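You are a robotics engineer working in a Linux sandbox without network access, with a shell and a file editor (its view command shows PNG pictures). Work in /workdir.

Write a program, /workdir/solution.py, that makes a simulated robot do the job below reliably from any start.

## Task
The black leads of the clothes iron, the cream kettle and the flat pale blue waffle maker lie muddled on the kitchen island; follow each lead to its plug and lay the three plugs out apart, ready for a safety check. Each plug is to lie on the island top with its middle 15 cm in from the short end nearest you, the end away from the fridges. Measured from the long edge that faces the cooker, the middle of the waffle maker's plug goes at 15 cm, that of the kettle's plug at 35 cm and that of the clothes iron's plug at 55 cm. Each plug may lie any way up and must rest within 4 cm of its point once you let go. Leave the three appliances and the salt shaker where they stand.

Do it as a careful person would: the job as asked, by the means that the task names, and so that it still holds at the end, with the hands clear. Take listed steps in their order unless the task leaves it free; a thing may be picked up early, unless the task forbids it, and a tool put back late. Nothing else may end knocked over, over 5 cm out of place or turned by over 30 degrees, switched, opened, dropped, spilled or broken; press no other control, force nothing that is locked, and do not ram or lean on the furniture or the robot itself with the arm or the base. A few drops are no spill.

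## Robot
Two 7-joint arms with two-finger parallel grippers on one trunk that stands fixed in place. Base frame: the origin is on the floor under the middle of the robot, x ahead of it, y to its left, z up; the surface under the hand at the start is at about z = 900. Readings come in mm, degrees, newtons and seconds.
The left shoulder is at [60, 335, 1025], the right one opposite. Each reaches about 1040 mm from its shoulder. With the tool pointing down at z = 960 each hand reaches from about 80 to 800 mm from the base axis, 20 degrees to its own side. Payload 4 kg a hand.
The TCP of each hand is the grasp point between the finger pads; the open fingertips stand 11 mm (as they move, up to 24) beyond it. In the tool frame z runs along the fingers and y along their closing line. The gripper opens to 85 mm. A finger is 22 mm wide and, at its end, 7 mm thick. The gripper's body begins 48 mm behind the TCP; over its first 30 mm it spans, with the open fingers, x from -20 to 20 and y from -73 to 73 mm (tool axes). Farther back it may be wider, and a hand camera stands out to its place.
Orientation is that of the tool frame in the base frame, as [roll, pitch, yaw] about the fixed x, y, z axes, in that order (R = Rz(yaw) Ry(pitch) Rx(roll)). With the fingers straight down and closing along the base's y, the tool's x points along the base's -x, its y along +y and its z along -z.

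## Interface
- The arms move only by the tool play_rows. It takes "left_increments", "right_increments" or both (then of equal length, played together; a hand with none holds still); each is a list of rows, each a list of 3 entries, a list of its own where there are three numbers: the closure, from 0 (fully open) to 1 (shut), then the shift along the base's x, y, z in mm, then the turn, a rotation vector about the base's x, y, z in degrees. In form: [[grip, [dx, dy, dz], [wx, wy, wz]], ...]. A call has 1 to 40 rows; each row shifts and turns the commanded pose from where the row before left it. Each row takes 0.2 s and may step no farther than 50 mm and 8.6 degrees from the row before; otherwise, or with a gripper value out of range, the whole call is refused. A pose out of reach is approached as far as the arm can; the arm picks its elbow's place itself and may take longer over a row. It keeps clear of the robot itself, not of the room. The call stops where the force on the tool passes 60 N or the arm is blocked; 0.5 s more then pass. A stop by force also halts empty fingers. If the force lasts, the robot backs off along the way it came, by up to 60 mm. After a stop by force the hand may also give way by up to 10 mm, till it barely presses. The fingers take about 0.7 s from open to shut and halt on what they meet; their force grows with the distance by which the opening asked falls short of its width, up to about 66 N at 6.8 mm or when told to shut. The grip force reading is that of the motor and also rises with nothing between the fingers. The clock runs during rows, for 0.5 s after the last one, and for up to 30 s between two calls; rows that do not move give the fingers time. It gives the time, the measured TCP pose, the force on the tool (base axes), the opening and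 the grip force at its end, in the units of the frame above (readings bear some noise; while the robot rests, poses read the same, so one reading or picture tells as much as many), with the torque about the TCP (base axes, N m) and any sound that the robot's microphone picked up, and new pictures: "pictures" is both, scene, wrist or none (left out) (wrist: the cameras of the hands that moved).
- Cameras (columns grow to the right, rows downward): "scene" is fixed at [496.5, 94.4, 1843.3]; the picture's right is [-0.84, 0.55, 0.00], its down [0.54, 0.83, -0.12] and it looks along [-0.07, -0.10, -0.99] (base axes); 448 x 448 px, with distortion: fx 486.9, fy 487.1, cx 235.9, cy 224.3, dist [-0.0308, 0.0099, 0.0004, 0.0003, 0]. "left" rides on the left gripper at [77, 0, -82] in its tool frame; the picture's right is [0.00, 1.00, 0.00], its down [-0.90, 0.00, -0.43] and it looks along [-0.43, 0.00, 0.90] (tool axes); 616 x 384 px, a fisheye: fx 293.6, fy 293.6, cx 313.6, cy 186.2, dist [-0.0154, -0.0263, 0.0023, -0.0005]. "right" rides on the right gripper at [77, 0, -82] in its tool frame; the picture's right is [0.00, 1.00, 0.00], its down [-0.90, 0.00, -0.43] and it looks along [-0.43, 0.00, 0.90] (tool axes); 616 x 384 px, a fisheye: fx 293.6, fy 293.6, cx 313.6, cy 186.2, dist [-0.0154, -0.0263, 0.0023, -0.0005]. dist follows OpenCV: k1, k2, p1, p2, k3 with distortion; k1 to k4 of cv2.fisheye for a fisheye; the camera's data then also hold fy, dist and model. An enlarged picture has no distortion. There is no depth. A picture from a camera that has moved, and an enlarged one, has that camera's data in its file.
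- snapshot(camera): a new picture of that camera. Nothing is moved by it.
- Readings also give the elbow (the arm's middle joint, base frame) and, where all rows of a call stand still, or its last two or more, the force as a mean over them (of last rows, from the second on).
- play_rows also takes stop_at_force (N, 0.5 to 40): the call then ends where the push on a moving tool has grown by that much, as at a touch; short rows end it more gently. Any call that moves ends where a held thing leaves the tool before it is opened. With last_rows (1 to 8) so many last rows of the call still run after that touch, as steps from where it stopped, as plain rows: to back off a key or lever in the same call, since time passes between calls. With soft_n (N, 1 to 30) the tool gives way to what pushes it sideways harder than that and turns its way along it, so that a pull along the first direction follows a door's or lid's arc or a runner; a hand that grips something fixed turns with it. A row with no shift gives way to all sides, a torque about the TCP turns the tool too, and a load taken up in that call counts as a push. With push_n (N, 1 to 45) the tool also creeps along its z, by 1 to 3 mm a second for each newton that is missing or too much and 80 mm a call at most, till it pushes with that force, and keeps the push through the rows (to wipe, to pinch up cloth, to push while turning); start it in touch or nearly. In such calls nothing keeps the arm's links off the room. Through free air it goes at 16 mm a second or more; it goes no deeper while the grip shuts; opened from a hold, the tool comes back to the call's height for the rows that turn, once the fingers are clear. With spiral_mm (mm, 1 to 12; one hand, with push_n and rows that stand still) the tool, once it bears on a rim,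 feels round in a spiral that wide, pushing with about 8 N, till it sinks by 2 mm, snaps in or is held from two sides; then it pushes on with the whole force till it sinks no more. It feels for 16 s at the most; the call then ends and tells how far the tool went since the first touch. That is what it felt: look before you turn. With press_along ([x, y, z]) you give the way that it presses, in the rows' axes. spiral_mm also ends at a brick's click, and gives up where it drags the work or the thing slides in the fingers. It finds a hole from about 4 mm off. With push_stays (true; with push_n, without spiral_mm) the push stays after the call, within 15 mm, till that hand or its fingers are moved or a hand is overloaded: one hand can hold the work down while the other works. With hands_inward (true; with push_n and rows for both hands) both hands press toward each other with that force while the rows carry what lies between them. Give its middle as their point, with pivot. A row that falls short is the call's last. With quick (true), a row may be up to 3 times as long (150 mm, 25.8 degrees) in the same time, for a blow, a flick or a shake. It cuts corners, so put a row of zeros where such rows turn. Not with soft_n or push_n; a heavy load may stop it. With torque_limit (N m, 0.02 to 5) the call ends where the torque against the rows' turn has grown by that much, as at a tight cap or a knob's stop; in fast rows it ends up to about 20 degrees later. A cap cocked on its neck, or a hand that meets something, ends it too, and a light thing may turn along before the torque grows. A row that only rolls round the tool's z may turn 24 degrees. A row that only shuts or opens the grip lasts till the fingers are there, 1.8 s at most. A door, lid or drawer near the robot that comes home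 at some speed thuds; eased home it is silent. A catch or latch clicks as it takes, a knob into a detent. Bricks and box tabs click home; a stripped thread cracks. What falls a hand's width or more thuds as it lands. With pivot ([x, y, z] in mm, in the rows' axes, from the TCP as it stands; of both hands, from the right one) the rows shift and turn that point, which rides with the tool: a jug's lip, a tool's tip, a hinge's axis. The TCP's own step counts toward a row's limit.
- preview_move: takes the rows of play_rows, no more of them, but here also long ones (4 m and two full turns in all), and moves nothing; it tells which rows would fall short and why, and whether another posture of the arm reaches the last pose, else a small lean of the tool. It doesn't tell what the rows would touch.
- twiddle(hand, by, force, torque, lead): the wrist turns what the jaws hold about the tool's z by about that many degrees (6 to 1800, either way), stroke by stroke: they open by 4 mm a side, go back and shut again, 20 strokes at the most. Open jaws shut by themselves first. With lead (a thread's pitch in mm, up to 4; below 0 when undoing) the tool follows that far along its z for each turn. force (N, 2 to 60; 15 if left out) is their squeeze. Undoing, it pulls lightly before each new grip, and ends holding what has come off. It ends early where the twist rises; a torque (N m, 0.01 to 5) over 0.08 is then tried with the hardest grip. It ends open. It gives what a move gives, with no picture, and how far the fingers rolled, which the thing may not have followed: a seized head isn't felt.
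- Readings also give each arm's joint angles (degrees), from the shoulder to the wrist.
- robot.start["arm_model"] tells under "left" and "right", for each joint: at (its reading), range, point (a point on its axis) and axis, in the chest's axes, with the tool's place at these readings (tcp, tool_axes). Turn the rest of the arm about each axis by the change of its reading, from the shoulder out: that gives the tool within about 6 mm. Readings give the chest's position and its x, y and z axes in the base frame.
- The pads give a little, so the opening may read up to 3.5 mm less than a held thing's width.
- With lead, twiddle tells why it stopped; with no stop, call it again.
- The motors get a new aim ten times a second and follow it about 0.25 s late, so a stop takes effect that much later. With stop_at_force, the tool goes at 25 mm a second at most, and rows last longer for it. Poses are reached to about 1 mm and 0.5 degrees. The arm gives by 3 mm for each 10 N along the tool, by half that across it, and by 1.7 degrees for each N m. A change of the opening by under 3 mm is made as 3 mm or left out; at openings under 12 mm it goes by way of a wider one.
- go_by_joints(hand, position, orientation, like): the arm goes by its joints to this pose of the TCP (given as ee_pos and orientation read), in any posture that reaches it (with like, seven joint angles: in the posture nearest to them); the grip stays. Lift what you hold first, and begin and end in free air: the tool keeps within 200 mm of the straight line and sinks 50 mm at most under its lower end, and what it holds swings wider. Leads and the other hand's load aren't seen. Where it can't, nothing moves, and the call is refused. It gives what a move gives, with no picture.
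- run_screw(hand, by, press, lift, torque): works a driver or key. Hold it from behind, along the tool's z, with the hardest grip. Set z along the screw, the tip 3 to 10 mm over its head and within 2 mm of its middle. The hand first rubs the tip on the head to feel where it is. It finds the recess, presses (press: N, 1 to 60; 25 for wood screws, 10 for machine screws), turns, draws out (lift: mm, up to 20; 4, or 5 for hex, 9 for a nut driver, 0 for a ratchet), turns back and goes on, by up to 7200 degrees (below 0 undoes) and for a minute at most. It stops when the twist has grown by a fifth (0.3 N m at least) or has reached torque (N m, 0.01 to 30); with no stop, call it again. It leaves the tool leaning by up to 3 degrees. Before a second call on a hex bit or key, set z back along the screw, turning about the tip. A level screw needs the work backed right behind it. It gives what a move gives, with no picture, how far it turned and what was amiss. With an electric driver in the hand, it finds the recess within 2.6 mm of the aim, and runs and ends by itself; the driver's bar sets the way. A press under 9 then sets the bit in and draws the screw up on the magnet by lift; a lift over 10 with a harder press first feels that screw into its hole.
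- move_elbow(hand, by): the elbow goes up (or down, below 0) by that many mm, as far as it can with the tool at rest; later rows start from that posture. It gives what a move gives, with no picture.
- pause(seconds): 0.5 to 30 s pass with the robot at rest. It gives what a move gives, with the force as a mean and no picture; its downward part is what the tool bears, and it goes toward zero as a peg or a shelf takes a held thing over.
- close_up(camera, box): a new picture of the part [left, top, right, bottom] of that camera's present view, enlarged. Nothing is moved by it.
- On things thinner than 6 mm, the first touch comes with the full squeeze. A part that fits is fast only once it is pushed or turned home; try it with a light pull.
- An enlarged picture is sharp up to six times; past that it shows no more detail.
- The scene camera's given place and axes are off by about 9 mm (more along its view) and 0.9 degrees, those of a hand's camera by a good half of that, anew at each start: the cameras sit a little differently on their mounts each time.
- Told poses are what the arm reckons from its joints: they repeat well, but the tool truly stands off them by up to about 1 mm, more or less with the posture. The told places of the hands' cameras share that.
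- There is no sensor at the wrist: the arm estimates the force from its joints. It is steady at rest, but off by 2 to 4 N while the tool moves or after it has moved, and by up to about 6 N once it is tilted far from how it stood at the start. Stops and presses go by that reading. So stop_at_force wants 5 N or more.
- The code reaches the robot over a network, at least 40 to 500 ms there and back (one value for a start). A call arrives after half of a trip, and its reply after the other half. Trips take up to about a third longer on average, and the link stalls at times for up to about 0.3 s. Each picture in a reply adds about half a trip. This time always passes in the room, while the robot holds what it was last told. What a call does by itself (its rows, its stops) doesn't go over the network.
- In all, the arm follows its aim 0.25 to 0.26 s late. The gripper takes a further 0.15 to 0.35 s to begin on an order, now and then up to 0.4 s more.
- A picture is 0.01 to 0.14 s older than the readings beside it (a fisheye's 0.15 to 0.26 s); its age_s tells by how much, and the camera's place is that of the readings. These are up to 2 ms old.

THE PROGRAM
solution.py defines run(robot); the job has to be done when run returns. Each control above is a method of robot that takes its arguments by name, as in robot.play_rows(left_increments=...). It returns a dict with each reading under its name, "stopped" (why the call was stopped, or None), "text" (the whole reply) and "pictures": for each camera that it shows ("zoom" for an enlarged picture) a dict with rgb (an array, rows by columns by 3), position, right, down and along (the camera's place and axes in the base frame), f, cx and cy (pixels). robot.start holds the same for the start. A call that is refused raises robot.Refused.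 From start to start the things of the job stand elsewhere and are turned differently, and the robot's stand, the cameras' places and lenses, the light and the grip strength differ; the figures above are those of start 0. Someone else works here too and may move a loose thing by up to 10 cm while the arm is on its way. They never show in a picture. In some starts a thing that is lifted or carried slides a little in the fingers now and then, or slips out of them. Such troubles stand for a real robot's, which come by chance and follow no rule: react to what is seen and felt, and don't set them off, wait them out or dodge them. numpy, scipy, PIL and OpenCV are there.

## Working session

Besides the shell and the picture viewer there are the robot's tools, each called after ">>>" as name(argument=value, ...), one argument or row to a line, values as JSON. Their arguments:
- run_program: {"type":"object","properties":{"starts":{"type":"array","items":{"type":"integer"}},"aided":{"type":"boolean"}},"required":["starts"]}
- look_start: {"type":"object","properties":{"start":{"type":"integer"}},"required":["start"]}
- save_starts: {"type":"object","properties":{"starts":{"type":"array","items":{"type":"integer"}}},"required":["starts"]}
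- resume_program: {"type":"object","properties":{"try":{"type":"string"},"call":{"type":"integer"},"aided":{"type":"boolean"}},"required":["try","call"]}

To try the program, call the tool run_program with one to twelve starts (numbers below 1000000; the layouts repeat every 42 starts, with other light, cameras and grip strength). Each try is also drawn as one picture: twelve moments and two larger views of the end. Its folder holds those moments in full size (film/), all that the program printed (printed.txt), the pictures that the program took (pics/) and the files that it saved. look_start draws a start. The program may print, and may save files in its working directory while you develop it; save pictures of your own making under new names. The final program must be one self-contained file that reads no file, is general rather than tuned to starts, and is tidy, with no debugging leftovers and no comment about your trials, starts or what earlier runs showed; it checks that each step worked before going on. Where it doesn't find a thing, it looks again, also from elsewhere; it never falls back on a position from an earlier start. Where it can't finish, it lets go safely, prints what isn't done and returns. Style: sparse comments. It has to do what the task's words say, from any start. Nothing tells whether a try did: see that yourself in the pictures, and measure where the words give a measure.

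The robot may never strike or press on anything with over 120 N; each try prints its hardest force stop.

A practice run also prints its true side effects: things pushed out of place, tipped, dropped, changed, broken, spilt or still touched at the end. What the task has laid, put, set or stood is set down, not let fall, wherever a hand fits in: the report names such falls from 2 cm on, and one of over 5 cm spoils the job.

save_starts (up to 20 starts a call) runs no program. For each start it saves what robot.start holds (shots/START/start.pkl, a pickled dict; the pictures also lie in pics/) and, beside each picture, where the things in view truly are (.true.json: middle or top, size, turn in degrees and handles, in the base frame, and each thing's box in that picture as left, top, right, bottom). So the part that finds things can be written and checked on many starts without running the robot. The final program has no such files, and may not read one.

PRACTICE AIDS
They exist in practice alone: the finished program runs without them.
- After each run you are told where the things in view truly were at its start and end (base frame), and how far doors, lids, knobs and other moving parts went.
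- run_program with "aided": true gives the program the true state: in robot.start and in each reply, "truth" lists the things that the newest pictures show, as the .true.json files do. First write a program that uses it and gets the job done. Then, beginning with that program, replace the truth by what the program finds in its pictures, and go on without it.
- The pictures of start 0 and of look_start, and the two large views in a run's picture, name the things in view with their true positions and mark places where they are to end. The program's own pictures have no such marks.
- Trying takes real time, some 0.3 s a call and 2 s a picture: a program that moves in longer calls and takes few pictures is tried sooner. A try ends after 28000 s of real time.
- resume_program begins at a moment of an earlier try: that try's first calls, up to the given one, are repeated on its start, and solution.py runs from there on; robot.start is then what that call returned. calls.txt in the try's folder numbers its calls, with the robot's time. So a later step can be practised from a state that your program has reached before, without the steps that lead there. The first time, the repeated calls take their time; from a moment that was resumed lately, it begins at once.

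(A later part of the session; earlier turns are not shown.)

```bash
cd /workdir/dev; cat vision.py room.py
```

```text
import copy
import itertools

import cv2
import numpy as np
from scipy import ndimage, optimize, spatial
from scipy.spatial.transform import Rotation

log = print  #dbg
TOP = 900.0
LEAD_RADIUS = 3.5
KETTLE_HEIGHT = 245.0
FINGER = np.array([(85, 42), (150, 36), (200, 125), (280, 125), (280, 220), (140, 220), (85, 120)])
# Tells black plastic from wood and shadow: in each row, the weights of eight features of a pixel, a bias and a sign.
BLACKNESS = np.array([(1.56, -5.73, 22.41, -2.99, 6.22, 0.78, -0.50, -2.13, -2.30, 1),
                      (-4.86, -5.10, 12.64, 1.60, -1.11, 4.70, 5.62, 4.84, -0.20, -1),
                      (1.19, -18.62, 90.26, 4.44, -13.18, 2.15, 0.48, -7.55, -6.70, -1),
                      (5.16, -1.11, -11.64, 0.31, -0.74, 1.13, -5.83, 1.33, 3.45, -1),
                      (-1.92, 0.52, 2.22, -1.47, 1.08, 1.77, -0.49, 7.01, -0.63, 1),
                      (-3.39, -0.61, 0.95, 0.44, -0.74, 0.85, 2.28, -2.49, 1.59, 1),
                      (-3.89, -11.24, 6.63, -2.89, 7.28, 7.03, -5.54, -1.52, 0.26, 1),
                      (-1.58, -10.33, -1.36, 0.81, -2.05, 8.01, -4.22, -4.42, 4.87, -1)], np.float32)
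BLACK_FROM = 0.16


def turn(degrees):
    return Rotation.from_rotvec(degrees, degrees=True).as_matrix()


def dot(a, b):
    return np.einsum("...i,...i", a, b)


def norm(v):
    return np.sqrt(dot(v, v))


def unit(v):
    return v / (norm(v)[..., None] + 1e-12)


def disc(radius):
    return cv2.getStructuringElement(cv2.MORPH_ELLIPSE, (2 * radius + 1, 2 * radius + 1))


def blur(image, sigma):
    return cv2.GaussianBlur(image, (0, 0), sigma)


def lookup(image, x, y, outside):
    return ndimage.map_coordinates(image, [y, x], order=1, cval=outside, output=np.float32)


class View:
    """A picture with its camera, and the outline of all that is black in it."""

    def __init__(self, picture, camera, mounts):
        self.picture, self.camera, self.mounts = picture, camera, mounts
        self.rgb = picture["rgb"]
        self.nudge = np.zeros(6)
        self.place()
        self._classify()

    def place(self):
        told = Rotation.from_matrix([self.picture[k] for k in ("right", "down", "along")]).as_matrix()
        error = self.mounts[self.camera] + self.nudge
        self.eye = np.asarray(self.picture["position"]) + error[:3] @ told
        self.axes = turn(error[3:]).T @ told

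    def pixel(self, points):
        """Column, row and millimetres per pixel."""
        p = self.picture
        x, y, z = np.moveaxis((points - self.eye) @ self.axes.T, -1, 0)
        r = np.hypot(x, y) + 1e-9
        if p.get("model") == "fisheye":
            k, t = p["dist"], np.arctan2(r, z).clip(max=1.3)
            s = t * t
            gain, far = t * (1 + s * (k[0] + s * (k[1] + s * (k[2] + s * k[3])))) / r, np.hypot(r, z)
        else:
            k, far = p.get("dist", (0, 0)), z.clip(min=1)
            s = ((r / far) ** 2).clip(max=1)
            gain = (1 + s * (k[0] + s * k[1])) / far
        return p["cx"] + p["f"] * gain * x, p["cy"] + p.get("fy", p["f"]) * gain * y, far / p["f"]

    def _classify(self):
        """Colours are judged against the wood, so that light and colour cast drop out."""
        rgb = self.rgb.astype(np.float32)
        soft = blur(rgb, 0.8)
        wood = (soft[..., 0] - soft[..., 2] > 0.25 * soft[..., 0]) & (soft[..., 0] > 45)
        wood.flat[0] = True
        usual = np.median(soft[wood], 0)
        r, g, b = cv2.split(np.log((soft + 3) / (usual + 3)))
        self.blue = (g - r > 0.33) & (g > -0.5)
        self.wood = (b - r < 0.3) & (g > -0.9)
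        self.cream = (b > 0.45) & (b - r > 0.25) & (g - r < 0.36)
        weight = wood.astype(np.float32)
        around = (blur(rgb * weight[..., None], 9) + 1e-3 * usual) / (blur(weight, 9)[..., None] + 1e-3)
        r, g, b = cv2.split(np.log(blur(rgb, 0.6) / around + 0.08))
        red, green, blue = cv2.split(np.log(soft / usual + 0.08))
        features = np.dstack([g, b - r, g - r, green, blue - red, cv2.erode(g, disc(2)), cv2.dilate(g, disc(2)),
                              cv2.morphologyEx(g, cv2.MORPH_CLOSE, disc(9)), np.ones_like(g)])
        blackness = (features @ BLACKNESS[:, :-1].T).clip(min=0) @ BLACKNESS[:, -1]
        mask = (cv2.resize(blackness, None, fx=2, fy=2, interpolation=cv2.INTER_CUBIC) > BLACK_FROM).astype(np.uint8)
        self.open = np.ones(g.shape, np.uint8)
        if self.picture.get("model") == "fisheye":
            for side in (-1, 1):
                cv2.fillPoly(self.open, [np.int32(FINGER * (side, 1) + (self.picture["cx"], self.picture["cy"]))], 0)
        self.black = mask[::2, ::2] * self.open
        mask = np.pad(mask | (self.open.repeat(2, 0).repeat(2, 1) == 0), 40, constant_values=1)
        inside, outside = (cv2.distanceTransform(m, cv2.DIST_L2, 5) for m in (mask, 1 - mask))
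        self.outline = blur(inside - outside, 0.8) / 2

    def shows(self, kind, points):
        x, y, _ = self.pixel(points)
        return lookup(getattr(self, kind), x, y, 0.0)

    def behind(self, kettle, points):
        ray = self.eye - points
        ray = ray[..., :2] * ((TOP + KETTLE_HEIGHT - points[..., 2:]) / ray[..., 2:]).clip(0, 1)
        offset = kettle - points[..., :2]
        along = (dot(offset, ray) / (dot(ray, ray) + 1e-9)).clip(0, 1)
        return (along > 0) & (norm(offset - ray * along[..., None]) < 80)

    def within(self, points, kettle=None):
        """How far (mm) points lie inside the outline; what the view can't see counts as inside."""
        x, y, scale = self.pixel(points)
        depth = lookup(self.outline, 2 * x + 40.5, 2 * y + 40.5, 20.0) * scale
        return depth if kettle is None else np.where(self.behind(kettle, points), 20.0, depth)

    def on_plane(self, x, y, z):
        """Points at height z behind pixels of an enlarged picture."""
        p = self.picture
        rays = np.stack([(x - p["cx"]) / p["f"], (y - p["cy"]) / p["f"], np.ones_like(x)], -1) @ self.axes
        return self.eye + rays * ((z - self.eye[2]) / rays[..., 2])[..., None]


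def calibrate(views, overview, wanted, kettle, first):
    """Shift and turn the cameras until the leads' centre lines agree in all views."""
    mounts = overview.mounts
    ridge = overview.outline[40:-40, 40:-40]
    y, x = np.nonzero((ridge > 0.5) & (ridge > cv2.dilate(ridge, disc(2)) - 0.15) & (cv2.dilate(ridge, disc(14)) < ridge + 1))
    x, y = x / 2 - 0.25, y / 2 - 0.25
    seeds = overview.on_plane(x, y, TOP + 10)
    keep = wanted(seeds) & (overview.within(seeds) < LEAD_RADIUS + 1.5)
    keep = np.flatnonzero(keep)[np.unique(seeds[keep, :2] // 6, axis=0, return_index=True)[1]]
    if len(keep) < 30:
        return None
    x, y = x[keep], y[keep]
    hands = [v for v in views if v.camera != "scene"]

    def best_heights(tolerance, heights, shift=0.0):
        points = overview.on_plane(x[:, None], y[:, None], TOP + heights) + shift
        misses = sum(np.log1p(((LEAD_RADIUS - v.within(points)).clip(0, 25) / tolerance) ** 2) for v in hands)
        return points[np.arange(len(x)), misses.argmin(1)], misses.min(1)

    if first:
        shifts = [np.array([a, b, 0.0]) for a in range(-36, 37, 6) for b in range(-36, 37, 6)]
        shift = min(shifts, key=lambda s: best_heights(7.0, np.array([4.0, 14, 26]), s)[1].sum())
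        mounts["scene"][:3] += overview.axes @ shift
    names = list(mounts)
    size = 6 * (len(names) + len(views))
    spread = np.concatenate([np.array([3.5, 3.5, 6, 0.35, 0.35, 0.35]) * (2 if n == "scene" else 1) for n in names]
                            + [np.repeat([0.4, 0.06] if v.camera != "scene" else [0.01, 0.01], 3) for v in views])
    if not first:
        spread[:6 * len(names)] /= 20
    error = np.concatenate([mounts[n] for n in names] + [v.nudge for v in views])
    prior = np.zeros(size) if first else error.copy()
    for view in views:
        view.place()
    for tolerance in (6, 4, 2.5, 1.5, 1, 1) if first else (1.5, 1):
        points, misses = best_heights(tolerance, np.arange(-6.0, 70, 1.5))
        points = points[misses <= np.percentile(misses, 85)]
        for _ in range(5):
            by_point = np.zeros((len(points), len(views), 3))
            by_camera = np.zeros((len(points), len(views), size))
            residual = np.zeros((len(points), len(views)))
            for i, view in enumerate(views):
                around = view.within(points[:, None] + 0.3 * np.vstack([np.zeros(3), np.eye(3), -np.eye(3)]), kettle)
                slope, ray = (around[:, 1:4] - around[:, 4:]) / 0.6, unit(points - view.eye)
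                slope -= ray * (slope * ray).sum(1, keepdims=True)
                miss = (LEAD_RADIUS - 1.2 - around[:, 0]).clip(min=0) + 0.8 * norm(slope)
                weight = (around[:, 0] < LEAD_RADIUS + 0.8) * (norm(slope) < 2) / np.hypot(tolerance, miss)
                residual[:, i], by_point[:, i] = weight * miss, weight[:, None] * unit(slope)
                lever = np.hstack([by_point[:, i] @ view.axes.T,
                                   np.radians(np.cross(points - view.eye, by_point[:, i])) @ view.axes.T])
                for block in (names.index(view.camera), len(names) + i):
                    by_camera[:, i, 6 * block:6 * block + 6] = -lever
            inverse = np.linalg.inv(by_point.transpose(0, 2, 1) @ by_point + np.eye(3) * 0.02 / tolerance ** 2)
            solve = inverse @ by_point.transpose(0, 2, 1)
            free = by_camera - by_point @ (solve @ by_camera)
            matrix = np.einsum("kvi,kvj->ij", free, by_camera, optimize=True) + np.diag(spread ** -2.0)
            pull = np.einsum("kvi,kv->i", free, residual) + (prior - error) / spread ** 2
            step = np.linalg.solve(matrix, pull)
            points = points + (solve @ (residual - by_camera @ step)[..., None])[..., 0]
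            error += step
            for owner, values in zip([mounts[n] for n in names] + [v.nudge for v in views], error.reshape(-1, 6)):
                owner[:] = values
            for view in views:
                view.place()
    return float(np.median(np.min([v.within(points, kettle) for v in views], 0)))


class Hull:
    """How deep each point near the island top lies inside the black outlines of all views."""

    CELL = 2.0
    LOW = np.array([-40.0, -40.0, -6.0])
    SHAPE = (124, 196, 38)

    def __init__(self, views, island, kettle):
        self.views, self.island, self.kettle = views, island, kettle
        self.grid = np.full(2 * np.array(self.SHAPE), -4.0, np.float32)
        slab = np.indices((4, *self.SHAPE[1:])).reshape(3, -1).T
        for start in range(0, self.SHAPE[0], 4):
            coarse = slab + (start, 0, 0)
            near = coarse[self.measure(self.LOW + self.CELL * (2 * coarse + 0.5), -4.5) > -4.5]
            fine = (2 * near[:, None] + np.indices((2, 2, 2)).reshape(3, -1).T).reshape(-1, 3)
            self.grid[tuple(fine.T)] = self.measure(self.LOW + self.CELL * fine, -4.0).clip(min=-4)

    def measure(self, points, floor=-30.0):
        """One view alone counts for little, as a highlight may break a lead's outline in it."""
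        world = self.island.to_base(points.reshape(-1, 3))
        least, second = np.full((2, len(world)), 20.0)
        live = np.arange(len(world))
        for view in self.views:
            depth = view.within(world[live], self.kettle)
            second[live] = np.minimum(second[live], np.maximum(least[live], depth))
            least[live] = np.minimum(least[live], depth)
            live = live[second[live] > floor]
        depth = np.maximum((least + second) / 2, np.minimum(second - 1.5, 1.0) + 0.15 * least.clip(max=0))
        return np.where(second > floor, depth, floor).reshape(points.shape[:-1])

    def witnesses(self, points):
        """In how many views the points lie near a black outline, not hidden or lost in a wide black patch."""
        world = self.island.to_base(points)
        return sum(view.within(world, self.kettle) < 19 for view in self.views)

    def at(self, points):
        index = np.moveaxis((points - self.LOW) / self.CELL, -1, 0)
        return ndimage.map_coordinates(self.grid, index.reshape(3, -1), order=1, cval=-4.0).reshape(index.shape[1:])

    def cells(self, least):
        index = np.argwhere(self.grid >= least)
        return self.LOW + self.CELL * index, self.grid[tuple(index.T)]


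class Island:
    """Axes at the near corner: u in from the short end, v in from the cooker's edge, z up."""

    def __init__(self, corner, heading):
        self.origin, self.heading = np.array([*corner, TOP]), heading
        self.axes = turn([0, 0, heading]).T

    def to_base(self, points):
        return self.origin + np.asarray(points) @ self.axes

    def from_base(self, points):
        return (points - self.origin) @ self.axes.T


from vision import *


def colours(view, points):
    """Colours at the points; NaN where they are out of the picture."""
    x, y, _ = view.pixel(points)
    return np.stack([lookup(view.rgb[..., k], x, y, np.nan) for k in range(3)], -1)


def find_island(views, guess, reach, swing):
    """The short end and the cooker's edge are the innermost long, straight lines on the top."""
    offsets = np.arange(-reach - 4, reach + 101, 2.0)

    def edge(frame, across, stretch):
        points = np.zeros((len(offsets), len(stretch), 3))
        points[..., across], points[..., 1 - across] = offsets[:, None], stretch
        contrast = []
        for view in views:
            colour = np.log(colours(view, frame.to_base(points)) + 20)
            contrast.append(np.tanh((norm(colour[2:] - colour[:-2]) / 0.16) ** 2))
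        contrast = np.hstack(contrast)
        line = np.nansum(contrast, 1) / (np.isfinite(contrast).sum(1) + 10)
        score = [line[i] - 0.8 * line[i + 6:i + 48].max() for i in range(reach + 2)]
        best = np.argmax(score)
        near = slice(max(best - 3, 0), best + 4)
        weight = (line[near] - 0.7 * line[best]).clip(min=0) + 1e-9
        return offsets[1:][near] @ weight / weight.sum(), score[best], line[best]

    found = []
    for heading in guess.heading + np.linspace(-swing, swing, 41 if swing > 5 else 13):
        frame = Island(guess.origin[:2], heading)
        u, end, a = edge(frame, 0, np.arange(60.0, 640, 8))
        v, side, b = edge(frame, 1, u + np.arange(10.0, 380, 6))
        found.append((end + side + a + b, min(end, side), Island(frame.to_base([u, v, 0])[:2], heading)))
    return max(found, key=lambda f: f[0])[1:]


def circle(count):
    angles = np.linspace(0, 2 * np.pi, count, endpoint=False)
    return np.column_stack([np.cos(angles), np.sin(angles), np.zeros(count)])


def grid(*axes):
    return np.stack(np.meshgrid(*axes, indexing="ij"), -1).astype(float)


def find_kettle(views, guess, reach):
    """The axis of the circle along which the cream body meets the black base, and how plain that is."""
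    centre, ring = np.array([*guess, TOP]), circle(36)
    for reach, step, band in ((reach, 6, 8), (8, 1, 4)):
        centres = centre + grid(*[np.arange(-reach, reach + 1, step)] * 2, [0]).reshape(-1, 3)
        score = np.zeros(len(centres))
        for view in views:
            facing = ring[ring @ unit(view.eye - centre) > -0.15]
            cream = view.shows("cream", centres[:, None] + (78 - band) * facing + (0, 0, 30 + band))
            score += (cream * view.shows("black", centres[:, None] + (78 + band) * facing + (0, 0, 30 - band))).sum(1)
        centre = centres[score >= 0.97 * score.max()].mean(0)
    return centre[:2], score.max()


def kettle_points(views, kettle):
    """Points on the body, the black handle and the spout opposite it."""
    ring, heights = circle(36), grid([0], [0], np.arange(10, KETTLE_HEIGHT, 12)).reshape(-1, 1, 3) + (*kettle, TOP)
    grip = heights[8:15] + 125 * ring
    handle = ring[sum(2 * v.shows("black", grip) - v.shows("open", grip) for v in views).sum(0).argmax()]
    parts = [heights + 79 * ring, heights[:2] + 90 * ring, heights[-1] + 40 * ring]
    parts += [heights[4:] + r * turn([0, 0, a]) @ handle for r in (100, 120, 140) for a in (-10, 0, 10)]
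    parts += [heights[-5:] - r * handle for r in (95, 110)]
    return np.vstack([part.reshape(-1, 3) for part in parts])


def find_blue(views, island, kettle):
    """Points that fill the waffle maker, and the other blue things (the iron)."""
    points = island.to_base(grid(np.arange(100, 560, 5), np.arange(-20, 720, 5), np.arange(15, 130, 10)))
    wood, blue, black = sum(np.array([v.shows(kind, points) for kind in ("wood", "blue", "black")]) * ~v.behind(kettle, points)
                            for v in views)
    solid = np.logical_and.accumulate(wood < 0.9, 2) & (blue > black.clip(min=1.5))[..., :3].all(2, keepdims=True)
    labels, _ = ndimage.label(ndimage.binary_opening(solid[..., 2] & (norm(points[:, :, 0, :2] - kettle) > 95)))
    areas = 25 * np.bincount(labels[labels > 0], minlength=1)
    log('  blue', np.sort(areas)[::-1][:3])  #dbg
    if areas.max() < 13000:
        return None
    largest = labels == areas.argmax()
    return points[solid & largest[..., None]], points[solid & ((labels > 0) & ~largest)[..., None]]
```

```bash
cd /workdir/dev; cat leads.py arms.py
```

```text
from room import *

WIDTH = 700.0
BODY = np.array([18.0, 20.0, 11.5])
SLEEVE = np.array([0.0, -33.0, 1.0])
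BALLS = np.array([(13 * x, 15 * y, 7 * z, 4.0 - 0.7 * (abs(x) + abs(y))) for x in (-1, 0, 1) for y in (-1, 0, 1) for z in (-1, 1)]
                 + [(0, y, 1, 3.4) for y in (-22, -24, -26, -28, -30)] + [(0, -34, 1, 1.5)])
BESIDE = np.array([(24 * x, y, z) for x in (-1, 1) for y in (-12, 12) for z in (0, 8)] + [(x, 26, 4) for x in (-12, 0, 12)]
                  + [(16 * x, -28, 4) for x in (-1, 1)] + [(14 * x, y, 22) for x in (-1, 1) for y in (-15, 15)])
STEP = 5.0
WAFFLE, KETTLE, IRON = range(3)
LENGTHS = (430.0, 320.0)


class Plug:
    """The body's centre and axes: x across, the sleeve along -y, z along the pins."""

    def __init__(self, centre, axes, misfit):
        self.centre, self.axes, self.misfit = centre, axes, misfit
        self.lead, self.traced = None, False

    def points(self, local):
        return self.centre + local @ self.axes.T

    def curve(self):
        """The lead from its far end to the plug's centre."""
        return np.vstack([self.lead[::2][::-1], self.centre])

    def distance(self, points):
        return norm((np.abs((points - self.centre) @ self.axes) - BODY).clip(min=0))


def fit_plug(hull, centre):
    """Distinct poses in which body and sleeve lie within the outlines, the best first."""
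    angles = [(roll, pitch, yaw) for roll in (0, -45, 45, 90) for pitch in range(-75, 90, 25) for yaw in range(0, 360, 20)]
    axes = Rotation.from_euler("yxz", angles, degrees=True).as_matrix()
    centres = np.tile(centre, (len(axes), 1))
    for keep, steps in ((200, 3), (60, 6), (60, 12)):
        for _ in range(steps):
            levers = BALLS[:, :3] @ axes.transpose(0, 2, 1)
            depth = hull.at((centres[:, None] + levers)[:, :, None] + np.vstack([np.zeros(3), np.eye(3)]) * 0.7)
            miss = (BALLS[:, 3] + 0.6 - depth[..., 0]).clip(min=0)
            slope = (depth[..., 1:] - depth[..., :1]) / 0.7 * (miss > 0)[..., None]
            rows = np.concatenate([slope, np.radians(np.cross(levers, slope))], -1)
            across = rows.transpose(0, 2, 1)
            step = np.linalg.solve(across @ rows + np.diag([1, 1, 1, 0.1, 0.1, 0.1]), across @ miss[..., None])[..., 0]
            centres, axes = centres + step[:, :3], turn(step[:, 3:]) @ axes
        misfit = (miss ** 2).sum(1)
        best = np.argsort(misfit)[:keep]
        centres, axes, misfit = centres[best], axes[best], misfit[best]
    axes[axes[:, 2, 2] < 0] *= (-1, 1, -1)
    blur = (hull.at(centres[:, None] + BESIDE @ axes.transpose(0, 2, 1)) / 4 + 0.5).clip(0, 1).mean(1)
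    misfit += 300 * blur ** 2
    poses = []
    for i in np.argsort(misfit):
        if misfit[i] < 1.3 * misfit.min() + 25 and all(axes[i, :, 1] @ pose.axes[:, 1] < 0.85 for pose in poses):
            poses.append(Plug(centres[i], axes[i], misfit[i]))
    return poses[:4]


def find_plugs(hull, clear):
    points, depth = hull.cells(6.0)
    keep = (clear(points) > 12) & (points[:, 2] > 8) & (points[:, 2] < 70)
    points, depth = points[keep], depth[keep]
    keep = hull.witnesses(points) >= 4
    points, depth = points[keep], depth[keep]
    found = []
    for _ in range(12):
        if not len(points):
            break
        peak = points[depth.argmax()]
        poses = fit_plug(hull, points[(norm(points - peak) < 14) & (depth > depth.max() - 2.5)].mean(0))
        if poses[0].misfit < 130 and clear(poses[0].centre) > 10 and all(norm(poses[0].centre - other[0].centre) > 8 for other in found):
            found.append(poses)
        keep = (norm(points - peak) > 14) & (poses[0].distance(points) > 4)
        points, depth = points[keep], depth[keep]
    return sorted(found, key=lambda poses: poses[0].misfit)[:5]


class Tracer:
    """Follows the leads from the plugs through the hull, and picks the set that explains most of what is seen."""

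    TURNS = np.vstack([np.zeros((1, 3))] + [np.tan(np.radians(a)) * circle(n) for a, n in ((8, 6), (18, 8), (33, 8))])[:, :2]

    def __init__(self, hull, kettle, waffle, solid):
        self.hull, self.kettle, self.solid = hull, kettle, spatial.cKDTree(solid)
        self.waffle = spatial.cKDTree(waffle[waffle[:, 2] < waffle[:, 2].min() + 1, :2])
        self.plugs = find_plugs(hull, self.clear)
        self.cores = [poses[0] for poses in self.plugs if poses[0].misfit < self.plugs[0][0].misfit + 40]
        crest = (hull.grid > 0.3) & (hull.grid > ndimage.maximum_filter(hull.grid, 3) - 0.5)
        points = hull.LOW + hull.CELL * np.argwhere(crest & (ndimage.maximum_filter(hull.grid, 7) < 5.5))
        points = points[(self.clear(points) > 2) & (points[:, 2] > -1) & (hull.witnesses(points) >= 4)]
        for plug in self.cores:
            points = points[plug.distance(points) > 6]
        self.crest = spatial.cKDTree(points)
        marks = np.ones(len(points), bool)
        for i in np.argsort(-hull.at(points)):
            if marks[i]:
                marks[self.crest.query_ball_point(points[i], STEP)] = False
                marks[i] = True
        self.marks = points[marks]
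        self.mark_tree, self.nothing = spatial.cKDTree(self.marks), np.zeros(len(self.marks), bool)

    def inland(self, points):
        u, v = points[..., 0], points[..., 1]
        return np.minimum.reduce([u, v, WIDTH - v, self.kettle[0] + 20 - u])

    def clear(self, points):
        """The distance from the appliances and from the rim of the place where the plugs lie."""
        kettle = norm(points[..., :2] - self.kettle) - np.where(points[..., 2] < 26, 90, 76)
        solid = self.solid.query(points, distance_upper_bound=40)[0] - 20 * (points[..., 0] > self.kettle[0] - 45)
        return np.minimum.reduce([self.inland(points), kettle, solid])

    def follow(self, paths, heading, cost):
        """Beam search; gives (cost, start, path) for the paths that reach each appliance."""
        start, ends, paths = np.arange(len(paths)), ([], [], []), paths[:, None]
        for count in range(280):
            side = unit(np.cross(heading, (0.01, 0.02, 1)))
            turns = self.TURNS @ np.stack([side, np.cross(heading, side)], 1)
            parent = np.repeat(np.arange(len(paths)), len(self.TURNS))
            heading, bend = unit(heading[:, None] + turns).reshape(-1, 3), np.arctan(norm(turns)).ravel()
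            tip = paths[parent, -1] + STEP * heading
            depth = self.hull.at(tip)
            cost = cost[parent] + 9 * bend ** 2 + 0.25 * (2.2 - depth).clip(min=0) ** 2 + 0.1 * (2.5 - tip[:, 2]).clip(min=0) ** 2
            live = np.flatnonzero((depth > -3.5) & (cost < min(cost.min() + 45, 110 + 0.8 * count)))
            parent, heading, tip, cost = parent[live], heading[live], tip[live], cost[live]
            cost += 0.3 * (self.crest.query(tip, distance_upper_bound=3.0)[0] > 3)
            radius = norm(tip[:, :2] - self.kettle)
            cost += np.minimum(90 - radius, np.maximum(25 - tip[:, 2], 80 - radius)).clip(min=0) ** 2 * 0.1
            for plug in self.cores:
                cost += 0.2 * (BODY - np.abs((tip - plug.centre) @ plug.axes)).min(1).clip(min=0) ** 2
            order = np.argsort(cost)
            state = np.column_stack([tip[order] // 2.5, np.round(heading[order] * 4), start[parent[order]] % 4])
            order = order[np.sort(np.unique(state @ np.sqrt([2, 3, 5, 7, 11, 13, 17]), return_index=True)[1])]
            cell = (tip[order] // 10) @ (1e4, 1e2, 1)
            by_cell = np.argsort(cell, kind="stable")
            rank = np.arange(len(cell)) - np.searchsorted(cell[by_cell], cell[by_cell])
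            order = order[np.sort(by_cell[rank < 10])][:500]
            if count > 4:
                order = order[norm(paths[parent[order], :-3] - tip[order, None]).min(1) > 5]
            if not len(order):
                break
            tip, heading, cost, start = tip[order], heading[order], cost[order], start[parent[order]]
            paths = np.concatenate([paths[parent[order]], tip[:, None]], 1)
            inward = (heading[:, :2] * unit(self.kettle - tip[:, :2])).sum(1)
            toward = self.waffle.query((tip + 8 * heading)[:, :2], distance_upper_bound=4)[0]
            arrivals = ((toward < 3.6) & (tip[:, 2] < 50), (radius[order] < 93) & (tip[:, 2] < 20) & (inward > 0.7),
                        (self.inland(tip) < 0) & (count > 5))
            odd = [10 * np.log1p(((STEP * (count + 2) - length) / 20) ** 2) for length in LENGTHS]
            extras = (odd[WAFFLE], odd[KETTLE] + 30 * (1 - inward) + 0.04 * (tip[:, 2] - 11) ** 2, 25.0 * (radius[order] < 105))
            for kind, (arrived, total) in enumerate(zip(arrivals, [cost + extra for extra in extras])):
                ends[kind].extend((total[i], start[i], paths[i].copy()) for i in np.flatnonzero(arrived)[:12])
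            going = (self.inland(tip) > -12) & (radius[order] > 76) & (toward > 3.6)
            if not going.any():
                break
            paths, heading, cost, start = paths[going], heading[going], cost[going], start[going]
        return ends

    def distinct(self, ends):
        """The best paths along different routes, each with the marks that it explains."""
        if not ends:
            return []
        nearest = self.mark_tree.query(np.vstack([end[2] for end in ends]), k=4, distance_upper_bound=4.6)[1]
        covered = np.zeros((len(ends), len(self.marks) + 1), bool)
        covered[np.repeat(np.arange(len(ends)), [len(end[2]) for end in ends])[:, None], nearest] = True
        covered, (cost, start) = covered[:, :-1], np.array([end[:2] for end in ends]).T
        routes = []
        for worth, apart in ((0.3, 5), (1.2, 5), (0.3, 20), (1.2, 20)):
            score = cost - worth * covered.sum(1)
            for _ in range(7):
                best = score.argmin()
                routes.append(best)
                score[(start == start[best]) & ((covered ^ covered[best]).sum(1) <= apart)] = np.inf
        return [(*ends[i], covered[i]) for i in set(routes)]

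    def routes(self, poses):
        """For each appliance, the likely routes from this plug; a straight line stands in where none is found."""
        sleeves = np.array([pose.points(SLEEVE) for pose in poses])
        ends = self.follow(sleeves, np.array([-pose.axes[:, 1] for pose in poses]), np.array([0.4 * pose.misfit for pose in poses]))
        outlets = (self.waffle.data[self.waffle.query(sleeves[0, :2])[1]], self.kettle - (90, 0), (0, sleeves[0, 1]))
        return [self.distinct(found) + [(110 + 0.4 * poses[0].misfit, 0, np.array([sleeves[0], (*outlet, 5)]), self.nothing)]
                for found, outlet in zip(ends, outlets)]

    def solve(self):
        """Every way to name the plugs: (cost, the three plugs, the stretch of lead that only passes through)."""
        options = [self.routes(poses) for poses in self.plugs] + [[[(200.0, 0, None, self.nothing)]] * 3] * 3
        rim = self.marks[self.inland(self.marks) < 12]
        through = [(0.0, 0, np.zeros((0, 3)), self.nothing)]
        if len(rim):
            ends = self.follow(np.repeat(rim, 16, 0), np.tile(circle(16), (len(rim), 1)), np.zeros(16 * len(rim)))
            through += self.distinct([(cost, 0, path) for cost, _, path in ends[IRON]])
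        results = []
        for picks in itertools.permutations(range(max(len(self.plugs), 3)), 3):
            found = [self.plugs[i] if i < len(self.plugs) else None for i in picks]
            if any(norm(a[0].centre - b[0].centre) < 22 for a, b in itertools.combinations(filter(None, found), 2)):
                continue
            sets = [options[i][kind] for kind, i in enumerate(picks)] + [through]
            covers = [np.array([route[3] for route in routes], np.float32) for routes in sets]
            index = np.ix_(*[range(len(routes)) for routes in sets])
            total = sum((np.array([route[0] for route in routes]) - 1.5 * cover.sum(1))[i] for routes, cover, i in zip(sets, covers, index))
            for a, b in itertools.combinations(range(4), 2):
                total = total + 2.5 * (covers[a] @ covers[b].T)[index[a], index[b]]
            chosen = [routes[i] for routes, i in zip(sets, np.unravel_index(total.argmin(), total.shape))]
            plugs = [poses and copy.copy(poses[route[1]]) for poses, route in zip(found, chosen)]
            for plug, route in zip(plugs, chosen):
                if plug:
                    plug.lead, plug.traced = route[2], len(route[2]) > 2
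            results.append((float(total.min()), plugs, chosen[3][2]))
        return sorted(results, key=lambda result: result[0])
from leads import *

SIDE = {"left": 1, "right": -1}
DOWN = np.diag([-1.0, 1.0, -1.0])
PARK = {"left": np.array([420.0, 540, 1120, 250, 0, 0]), "right": np.array([420.0, -540, 1120, -75, 0, 0])}
# Balls (x, y, z, radius in tool axes) that cover the fingers, the wrist and the camera.
HAND = np.array([(0, side * y, z, r) for side in (-1, 1) for y, z, r in ((36, 0, 13), (40, -25, 16), (50, -55, 23))]
                + [(0, 0, -75, 32), (0, 0, -115, 45), (0, 0, -160, 48), (0, 0, -220, 48), (0, 0, -300, 55),
                   (77, 0, -82, 27), (50, 0, -110, 25), (58, -28, -165, 28), (58, 28, -165, 28)], float)


def wrap(degrees):
    return (degrees + 180) % 360 - 180


def bearing(v):
    return np.degrees(np.arctan2(v[..., 1], v[..., 0]))


def tool_axes(pose):
    """A pose is x, y, z, the unwrapped yaw, and the lean as a turn about the base's x and y."""
    flat = np.reshape(pose, (-1, 6))
    return (turn(flat[:, [4, 5, 3]] * (1, 1, 0)) @ turn(flat[:, 3:4] * (0, 0, 1)) @ DOWN).reshape(*pose.shape[:-1], 3, 3)


def shoulder(hand):
    return np.array([60.0, 335 * SIDE[hand], 1025])


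def middle_yaw(hand, position):
    return bearing(position - shoulder(hand)) + 180 * SIDE[hand]


def pose_of(hand, position, axes, roll=0.0):
    """The pose with these axes for which the last joint stands nearest to `roll`."""
    pivot = np.cross((0, 0, -1.0), axes[..., 2])
    lean = unit(pivot) * np.degrees(np.arctan2(norm(pivot), -axes[..., 2, 2]))[..., None]
    near = middle_yaw(hand, position) - SIDE[hand] * roll
    yaw = near + wrap(bearing((turn(-lean) @ axes @ DOWN)[..., 0]) - near)
    return np.concatenate([position, yaw[..., None], lean[..., :2]], -1)


def drawn_back(pose, distance):
    return pose - distance * np.concatenate([tool_axes(pose)[..., 2], 0 * pose[..., 3:]], -1)


def strain(hand, pose):
    """0 for poses that the arm takes easily, about 1 at its limits."""
    axes = tool_axes(pose)
    reach = pose[..., :3] - 309.5 * axes[..., 2] - shoulder(hand)
    span, out = norm(reach), unit(reach)
    along = (421 ** 2 - 314 ** 2 + span ** 2) / (2 * span)
    elbow = along[..., None] * out + np.sqrt((421 ** 2 - along ** 2).clip(min=0))[..., None] * unit((0, 0, 1) - out * out[..., 2:])
    forearm = unit(reach - elbow)
    bend, hinge = np.degrees(np.arccos((forearm * axes[..., 2]).sum(-1))), np.cross(forearm, axes[..., 2])
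    near = SIDE[hand] * (middle_yaw(hand, pose[..., :3]) - pose[..., 3])
    roll = np.degrees(np.arctan2((np.cross(hinge, axes[..., 1]) * axes[..., 2]).sum(-1), (hinge * axes[..., 1]).sum(-1)))
    roll = near + wrap(180 + SIDE[hand] * roll - near)
    return np.maximum.reduce([(span - 715) / 15, (bend - 105) / 10, (25 - bend) / 10, (abs(roll) - 155) / 15, 0 * span])


def hand_balls(pose):
    return pose[..., None, :3] + HAND[:, :3] @ np.swapaxes(tool_axes(pose), -1, -2)


def between(poses, count):
    return np.vstack([np.linspace(a, b, count) for a, b in zip(poses, poses[1:])])


def finger_tip(opening):
    """How far the fingertips stand beyond the TCP."""
    return 24 - 13 * (opening / 85) ** 2.2


class Arms:
    def __init__(self, robot):
        self.robot, self.reading = robot, robot.start
        self.closure = {hand: 0.0 for hand in SIDE}

    def pose(self, hand):
        axes = Rotation.from_euler("xyz", self.reading[hand + "_orientation"], degrees=True).as_matrix()
        return pose_of(hand, np.array(self.reading[hand + "_ee_pos"]), axes, self.reading[hand + "_joint angles"][6])

    def still(self, hand, count):
        return [[self.closure[hand], [0, 0, 0], [0, 0, 0]]] * count

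    def rows(self, hand, way, step=45.0, swing=8.0):
        poses = [self.pose(hand)]
        for target in way:
            change = target - poses[-1]
            count = int(np.ceil(max(norm(change[:3]) / step, (abs(change[3]) + norm(change[4:])) / swing, 1e-3 * (len(poses) == 1))))
            poses.extend(np.linspace(poses[-1], target, count + 1)[1:])
        poses = np.array(poses)
        axes = tool_axes(poses)
        turns = Rotation.from_matrix(axes[1:] @ axes[:-1].transpose(0, 2, 1)).as_rotvec(degrees=True)
        return [[self.closure[hand], shift.tolist(), w.tolist()] for shift, w in zip(np.diff(poses[:, :3], axis=0), turns)]

    def play(self, rows, pictures=None, **options):
        """Returns why the rows were stopped, or None."""
        count = max(map(len, rows.values()))
        rows = {hand + "_increments": own + self.still(hand, count - len(own)) for hand, own in rows.items()}
        for i in range(0, count, 40):
            if pictures and i + 40 >= count:
                options["pictures"] = pictures
            self.reading = self.robot.play_rows(**{name: own[i:i + 40] for name, own in rows.items()}, **options)
            if self.reading["stopped"]:
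                log('   stopped', self.reading["stopped"].split(';')[0].replace('the force on the tool changed by as much as was asked', 'F'), [self.reading[h[:-11] + '_force'] for h in rows])  #dbg
                break
        return self.reading["stopped"]

    def move(self, hand, way, step=45.0, swing=8.0, **options):
        return self.play({hand: self.rows(hand, way, step, swing)}, **options)

    def jaws(self, hand, opening):
        self.closure[hand] = float(np.clip(1 - opening / 85, 0, 1))
        self.play({hand: self.still(hand, 2)})
        return self.reading[hand + "_opening"]

    def arrived(self, hand, pose):
        return np.abs(self.pose(hand) - pose).max() < 5

    def unwind(self, hand):
        """The upper arm drifts round its own axis over many moves; this sets it back."""
        joints = self.reading[hand + "_joint angles"]
        if abs(joints[2]) > 65:
            try:
                self.reading = self.robot.go_by_joints(
                    hand=hand, position=self.reading[hand + "_ee_pos"], orientation=self.reading[hand + "_orientation"],
                    like=[float(bearing(self.pose(hand)[:3] - shoulder(hand))), 14, 0, 80, 0, 86, joints[6]])
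            except self.robot.Refused:
                pass
            log('   unwind', hand, np.round(joints), np.round(self.reading[hand + "_joint angles"]))  #dbg
```

```bash
cd /workdir/dev; cat plan.py
```

```text
from arms import *

NAMES = ("waffle maker", "kettle", "clothes iron")
GOALS = np.array([(150.0, 150), (150, 350), (150, 550)])
LIFT = 35.0
HOVER = 70.0


def crossings(first, second):
    """Where two curves cross, seen from above: the sense of each crossing and whether the first lies on top."""
    def cross(a, b):
        return a[..., 0] * b[..., 1] - a[..., 1] * b[..., 0]

    a, b, offset = np.diff(first, axis=0)[:, None], np.diff(second, axis=0)[None], second[None, :-1] - first[:-1, None]
    area = cross(a, b) + 1e-9
    s, t = cross(offset, b) / area, cross(offset, a) / area
    i, j = np.nonzero((s >= 0) & (s < 1) & (t >= 0) & (t < 1))
    return np.sign(area[i, j]), s[i, j] * a[i, 0, 2] - t[i, j] * b[0, j, 2] > offset[i, j, 2]


def clasps(first, second):
    sense, above = crossings(first, second)
    return min(abs(sense[above].sum()), abs(sense[~above].sum()))


def winding(plug, heading):
    """How far the lead turns from `heading` on its way to the plug, loops included (its writhe, in degrees)."""
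    curve = plug.curve()
    start = curve[0] - 30 * turn([0, 0, heading])[:, 0]
    curve = np.vstack([start - (0, 0, 1e5), start, curve, curve[-1] + (0, 0, 1e5)])
    rays = unit(curve[:, None] - curve[None])
    a, b, c, d = rays[:-1, :-1], rays[:-1, 1:], rays[1:, 1:], rays[1:, :-1]

    def solid_angle(p, q, r):
        return 2 * np.arctan2((p * np.cross(q, r)).sum(-1), 1 + (p * q + q * r + r * p).sum(-1))

    writhe = np.degrees(np.triu(solid_angle(a, b, c) + solid_angle(a, c, d), 2).sum())
    return writhe + wrap(bearing(plug.axes[:, 1]) - heading - writhe)


class Scene:
    """What a survey found, in the island's axes."""

    def __init__(self, island, solid, plugs, leads, strays, margin=0.0):
        self.island, self.plugs, self.leads, self.strays, self.margin = island, plugs, leads, strays, margin
        self.solid = spatial.cKDTree(solid)
        self.loose = spatial.cKDTree(np.vstack([leads, (0, 0, -1000)]))

    def certainty(self):
        """One for each plug found, and up to one more as the naming is plainly better than any other."""
        return sum(plug is not None for plug in self.plugs) + min(self.margin / 15, 1)

    def crowding(self, poses):
        """Above 0 where the hand comes near an appliance, the top or a standing loop; about 1 at a touch."""
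        balls = self.island.from_base(hand_balls(poses))
        hard = self.solid.query(balls, distance_upper_bound=90)[0] - HAND[:, 3]
        hard[..., 6:] = np.minimum(hard[..., 6:], balls[..., 6:, 2] - HAND[6:, 3] - 20)
        soft = (self.loose.query(balls[..., 4:, :], distance_upper_bound=70)[0] - HAND[4:, 3]).min(-1)
        return (1 - hard.min(-1) / 22).clip(min=0) ** 2 + 0.15 * (1 - soft / 8).clip(0, 2)

    def middle(self, kind):
        """The middle of body and pins; the pins' side is known where the plug stands on them."""
        plug = self.plugs[kind]
        standing = plug.axes[2, 2] > 0.5 and plug.centre[2] > 22
        return plug.points(np.array([0, 0, -9.5 * standing]))[:2]

    def error(self, kind):
        return norm(self.middle(kind) - GOALS[kind]) if self.plugs[kind] else np.inf

    def grips(self, kind):
        """Ways to take a plug, by its body or by its sleeve, as (cost, TCP, tool axes, width, opening)."""
        plug = self.plugs[kind]
        x, y, z = plug.axes.T
        level = unit(np.cross(y, (0, 0, 1)))
        bodies = [other.points(BALLS[:, :3] * 1.1) for other in self.plugs if other and other is not plug]
        holds = [(abs(shift) * 0.5, (0, shift, 0), x, 36, 56) for shift in (0, -8, 8, 15)]
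        holds += [(14, (0, -13, 0), z, 23, 60), (18, (0, -33, 1), level, 11, 32)]
        found = []
        for cost, local, across, width, opening in holds:
            leads = self.leads[norm(self.leads - plug.points(SLEEVE)) > (22 if width == 11 else 0)]
            others = np.vstack([leads, *bodies, self.strays])
            weight = np.r_[np.ones(len(others) - len(self.strays)), np.full(len(self.strays), 0.25)]
            spot = plug.points(np.array(local))
            near = norm(others - spot) < 100
            upright = unit((0, 0, -1) + across * across[2])
            for pitch, roll, depth in itertools.product(range(-40, 41, 10), (-8, 0, 8), (13, 7, 2)):
                along = turn(across * pitch) @ upright
                axes = np.column_stack([np.cross(across, along), across, along]) @ turn([roll, 0, 0])
                lean = np.degrees(np.arccos(-axes[2, 2]))
                tip = spot + axes[:, 2] * depth
                floor = tip[2] - 11 * abs(axes[2, 0]) - (opening / 2 + 7) * abs(axes[2, 1])
                if lean > 48 or floor < 2:
                    continue
                a, b, c = ((others[near] - tip) @ axes).T
                pinch = np.minimum.reduce([18 - abs(a), abs(b) - width / 2 + 6, opening / 2 + 14 - abs(b), 7 - c])
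                throat = np.minimum(16 - abs(a), -depth - c) * (abs(b) < width / 2)
                risk = max((weight[near] * (pinch.clip(0, 9) ** 2 + 2.5 * throat.clip(0, 6))), default=0)
                total = cost + risk + 0.7 * (13 - depth) + 0.5 * abs(roll) + 0.15 * lean
                found.append((total, tip - axes[:, 2] * finger_tip(width), axes, width, opening))
        return sorted(found, key=lambda grip: grip[0])

    def ways(self, kind, start, target, obstacles):
        """Paths over the top that keep off the appliances and the other plugs, and within the lead's reach."""
        side = turn([0, 0, 90])[:2, :2] @ unit(target - start)
        beside = [other + d * side for other in obstacles if norm(other - (start + target) / 2) < norm(target - start) / 2 + 70
                  for d in (-85, 85)]
        found = []
        for way in [[start, target]] + [[start, via, target] for via in beside + [(start + target) / 2 - (70, 0)]]:
            points = between(way, 10)
            gaps = [norm(points - other) - 62 for other in obstacles]
            gaps.append(self.solid.query(np.column_stack([points, np.full(len(points), 60)]))[0] - 45)
            if kind != IRON:
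                gaps.append(0.92 * (LENGTHS[kind] + 33) - norm(points - self.plugs[kind].lead[-1, :2]))
            gaps.append(np.minimum.reduce([points[:, 0], points[:, 1], WIDTH - points[:, 1]]) - 45)
            squeeze = sum((min(gap[0], 0) - gap.min()).clip(min=0) for gap in gaps)
            if squeeze < 40:
                found.append((0.02 * squeeze ** 2 + 0.015 * norm(np.diff(way, axis=0)).sum(), np.array(way)))
        return found

    def resting_places(self, kind):
        if kind == IRON:
            return []
        outlet = self.plugs[kind].lead[-1, :2]
        return [outlet + 0.7 * (LENGTHS[kind] + 33) * turn([0, 0, angle])[:2, 0] for angle in range(115, 246, 26)]

    def next_move(self, pending, effort):
        """The first of the series of carries that brings the plugs home with the fewest leads hooked together."""
        kinds = [kind for kind in range(3) if self.plugs[kind]]
        states, done = [(0.0, {kind: self.plugs[kind].curve() for kind in kinds}, frozenset(pending), None)], []
        for height in 200 + 20 * np.arange(5):
            grown = {}
            for cost, curves, away, first in states:
                for kind in kinds:
                    start, rest = curves[kind][-1, :2], [curves[other] for other in kinds if other != kind]
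                    pinned = sum((~crossings(curves[kind], curve)[1]).sum() for curve in rest)
                    price = cost + 12 + 35 * min(pinned, 2) + effort[kind] * (1 if first is None else 0.3)
                    for spot, target in enumerate([GOALS[kind]] + self.resting_places(kind)):
                        if norm(target - start) < (60 if spot else 0 if kind in away else np.inf):
                            continue
                        for toll, way in self.ways(kind, start, target, [curve[-1, :2] for curve in rest]):
                            after = {**curves, kind: np.vstack([curves[kind], np.column_stack([way, np.full(len(way), height)])])}
                            left = away | {kind} if spot else away - {kind}
                            state = price + toll, after, left, first or (kind, way, not spot)
                            score = state[0] + self.muddle(after)
                            key = left, tuple(int(curve[-1, 1]) for curve in after.values()), round(score - state[0])
                            if not left:
                                done.append((score, state[3]))
                            if key not in grown or score + 17 * len(left) < grown[key][0]:
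                                grown[key] = score + 17 * len(left), state
            bound = min((score for score, _ in done), default=np.inf)
            states = [state for _, state in sorted(grown.values(), key=lambda entry: entry[0])
                      if state[0] + 14 * max(len(state[2]), 1) < bound][:25]
        return min(done, key=lambda entry: entry[0]) if done else None

    @staticmethod
    def muddle(curves):
        ends = {kind: np.vstack([curve, (*curve[-1, :2], 500), (-500, GOALS[kind, 1], 500)]) for kind, curve in curves.items()}
        return sum(20 * clasps(curves[a], curves[b]) if b == IRON else 60 * clasps(ends[a], ends[b])
                   for a, b in itertools.combinations(curves, 2))

    def free_spot(self, kind, aim):
        """A spot close to the aim where no lead would lie under the plug."""
        staying = self.leads[spatial.cKDTree(self.plugs[kind].lead[:90]).query(self.leads)[0] > 4]
        if not len(staying):
            return aim
        offsets = np.vstack([(0, 0), 6 * circle(12)[:, :2], 12 * circle(12)[:, :2]])
        gap = spatial.cKDTree(staying[:, :2]).query(aim + offsets)[0]
        return aim + offsets[(0.6 * norm(offsets) + (22 - gap).clip(min=0)).argmin()]

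    def spins(self, kind, target):
        """Turns of the plug on its way, with their cost: a lead lies easy in one open bow, and springs back from a curl."""
        spins = np.arange(-300.0, 301, 15)
        plug = self.plugs[kind]
        if kind == IRON or not plug.traced:
            return spins, 0.15 * abs(spins)
        wound = winding(plug, bearing(target - plug.lead[-1, :2]))
        bow = abs(wound + spins)
        log('   wound %.0f' % wound)  #dbg
        return spins, 0.025 * abs(spins) + 0.25 * (bow - 115).clip(min=0) + 0.08 * (75 - bow).clip(min=0)

    def handling(self, kind, way, grips):
        """The hand and its poses from the grip to the release: (cost, hand, poses, width, opening)."""
        plug, island = self.plugs[kind], self.island
        spins, spin_cost = self.spins(kind, way[-1])
        share = np.r_[0, np.cumsum(norm(np.diff(way, axis=0)))]
        share = (share / max(share[-1], 1e-6))[:, None]
        cost, tcp, axes, width, opening = map(np.array, zip(*grips))
        pick, flip, spin, keep = (a.ravel() for a in np.meshgrid(np.arange(len(grips)), (0, 180), np.arange(len(spins)), (1, 0.5, 0)))
        axes = island.axes.T @ axes[pick] @ turn(flip[:, None] * (0, 0, 1))
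        best = None
        for hand in SIDE:
            first = pose_of(hand, island.to_base(tcp[pick]), axes)
            last = first.copy()
            last[:, 3] += spins[spin]
            last[:, 4:] = keep[:, None] * (turn(spins[spin, None] * (0, 0, 1))[:, :2, :2] @ first[:, 4:, None])[..., 0]
            change = island.axes @ tool_axes(last) @ axes.transpose(0, 2, 1) @ island.axes.T
            attitude = change @ plug.axes
            held = change @ (tcp[pick] - (*self.middle(kind), plug.centre[2]))[..., None]
            last[:, :3] = island.to_base((*way[-1], plug.centre[2]) + held[..., 0])
            roll, pitch = np.degrees(np.arcsin(attitude[:, 2, :2].clip(-1, 1))).T
            total = (cost[pick] + spin_cost[spin] + 0.5 * abs(roll - np.degrees(np.arcsin(plug.axes[2, 0])))
                     + 0.3 * (abs(pitch - 10) - 20).clip(min=0) + 0.05 * norm(last[:, 4:]) + 0.01 * abs(first[:, 3] - PARK[hand][3]))
            ends = np.stack([first, last], 1)
            total += 80 * np.maximum(strain(hand, drawn_back(ends, HOVER)), strain(hand, ends)).max(1)
            short = np.argsort(total)[:2500]
            total[short] += 100 * self.crowding(ends[short]).max(1)
            for i in short[np.argsort(total[short])[:40]]:
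                poses = first[i] + share * (last[i] - first[i]) + (0, 0, LIFT, 0, 0, 0)
                poses[:, :2] += (way - way[0] - share * (way[-1] - way[0])) @ island.axes[:2, :2]
                poses = np.vstack([first[i], poses, last[i]])
                swept = between([drawn_back(first[i], HOVER), *poses, drawn_back(last[i], HOVER)], 8)
                score = total[i] + 80 * strain(hand, swept).max() + 100 * self.crowding(swept).max()
                if best is None or score < best[0]:
                    best = score, hand, poses, width[pick[i]], opening[pick[i]]
        return best
```

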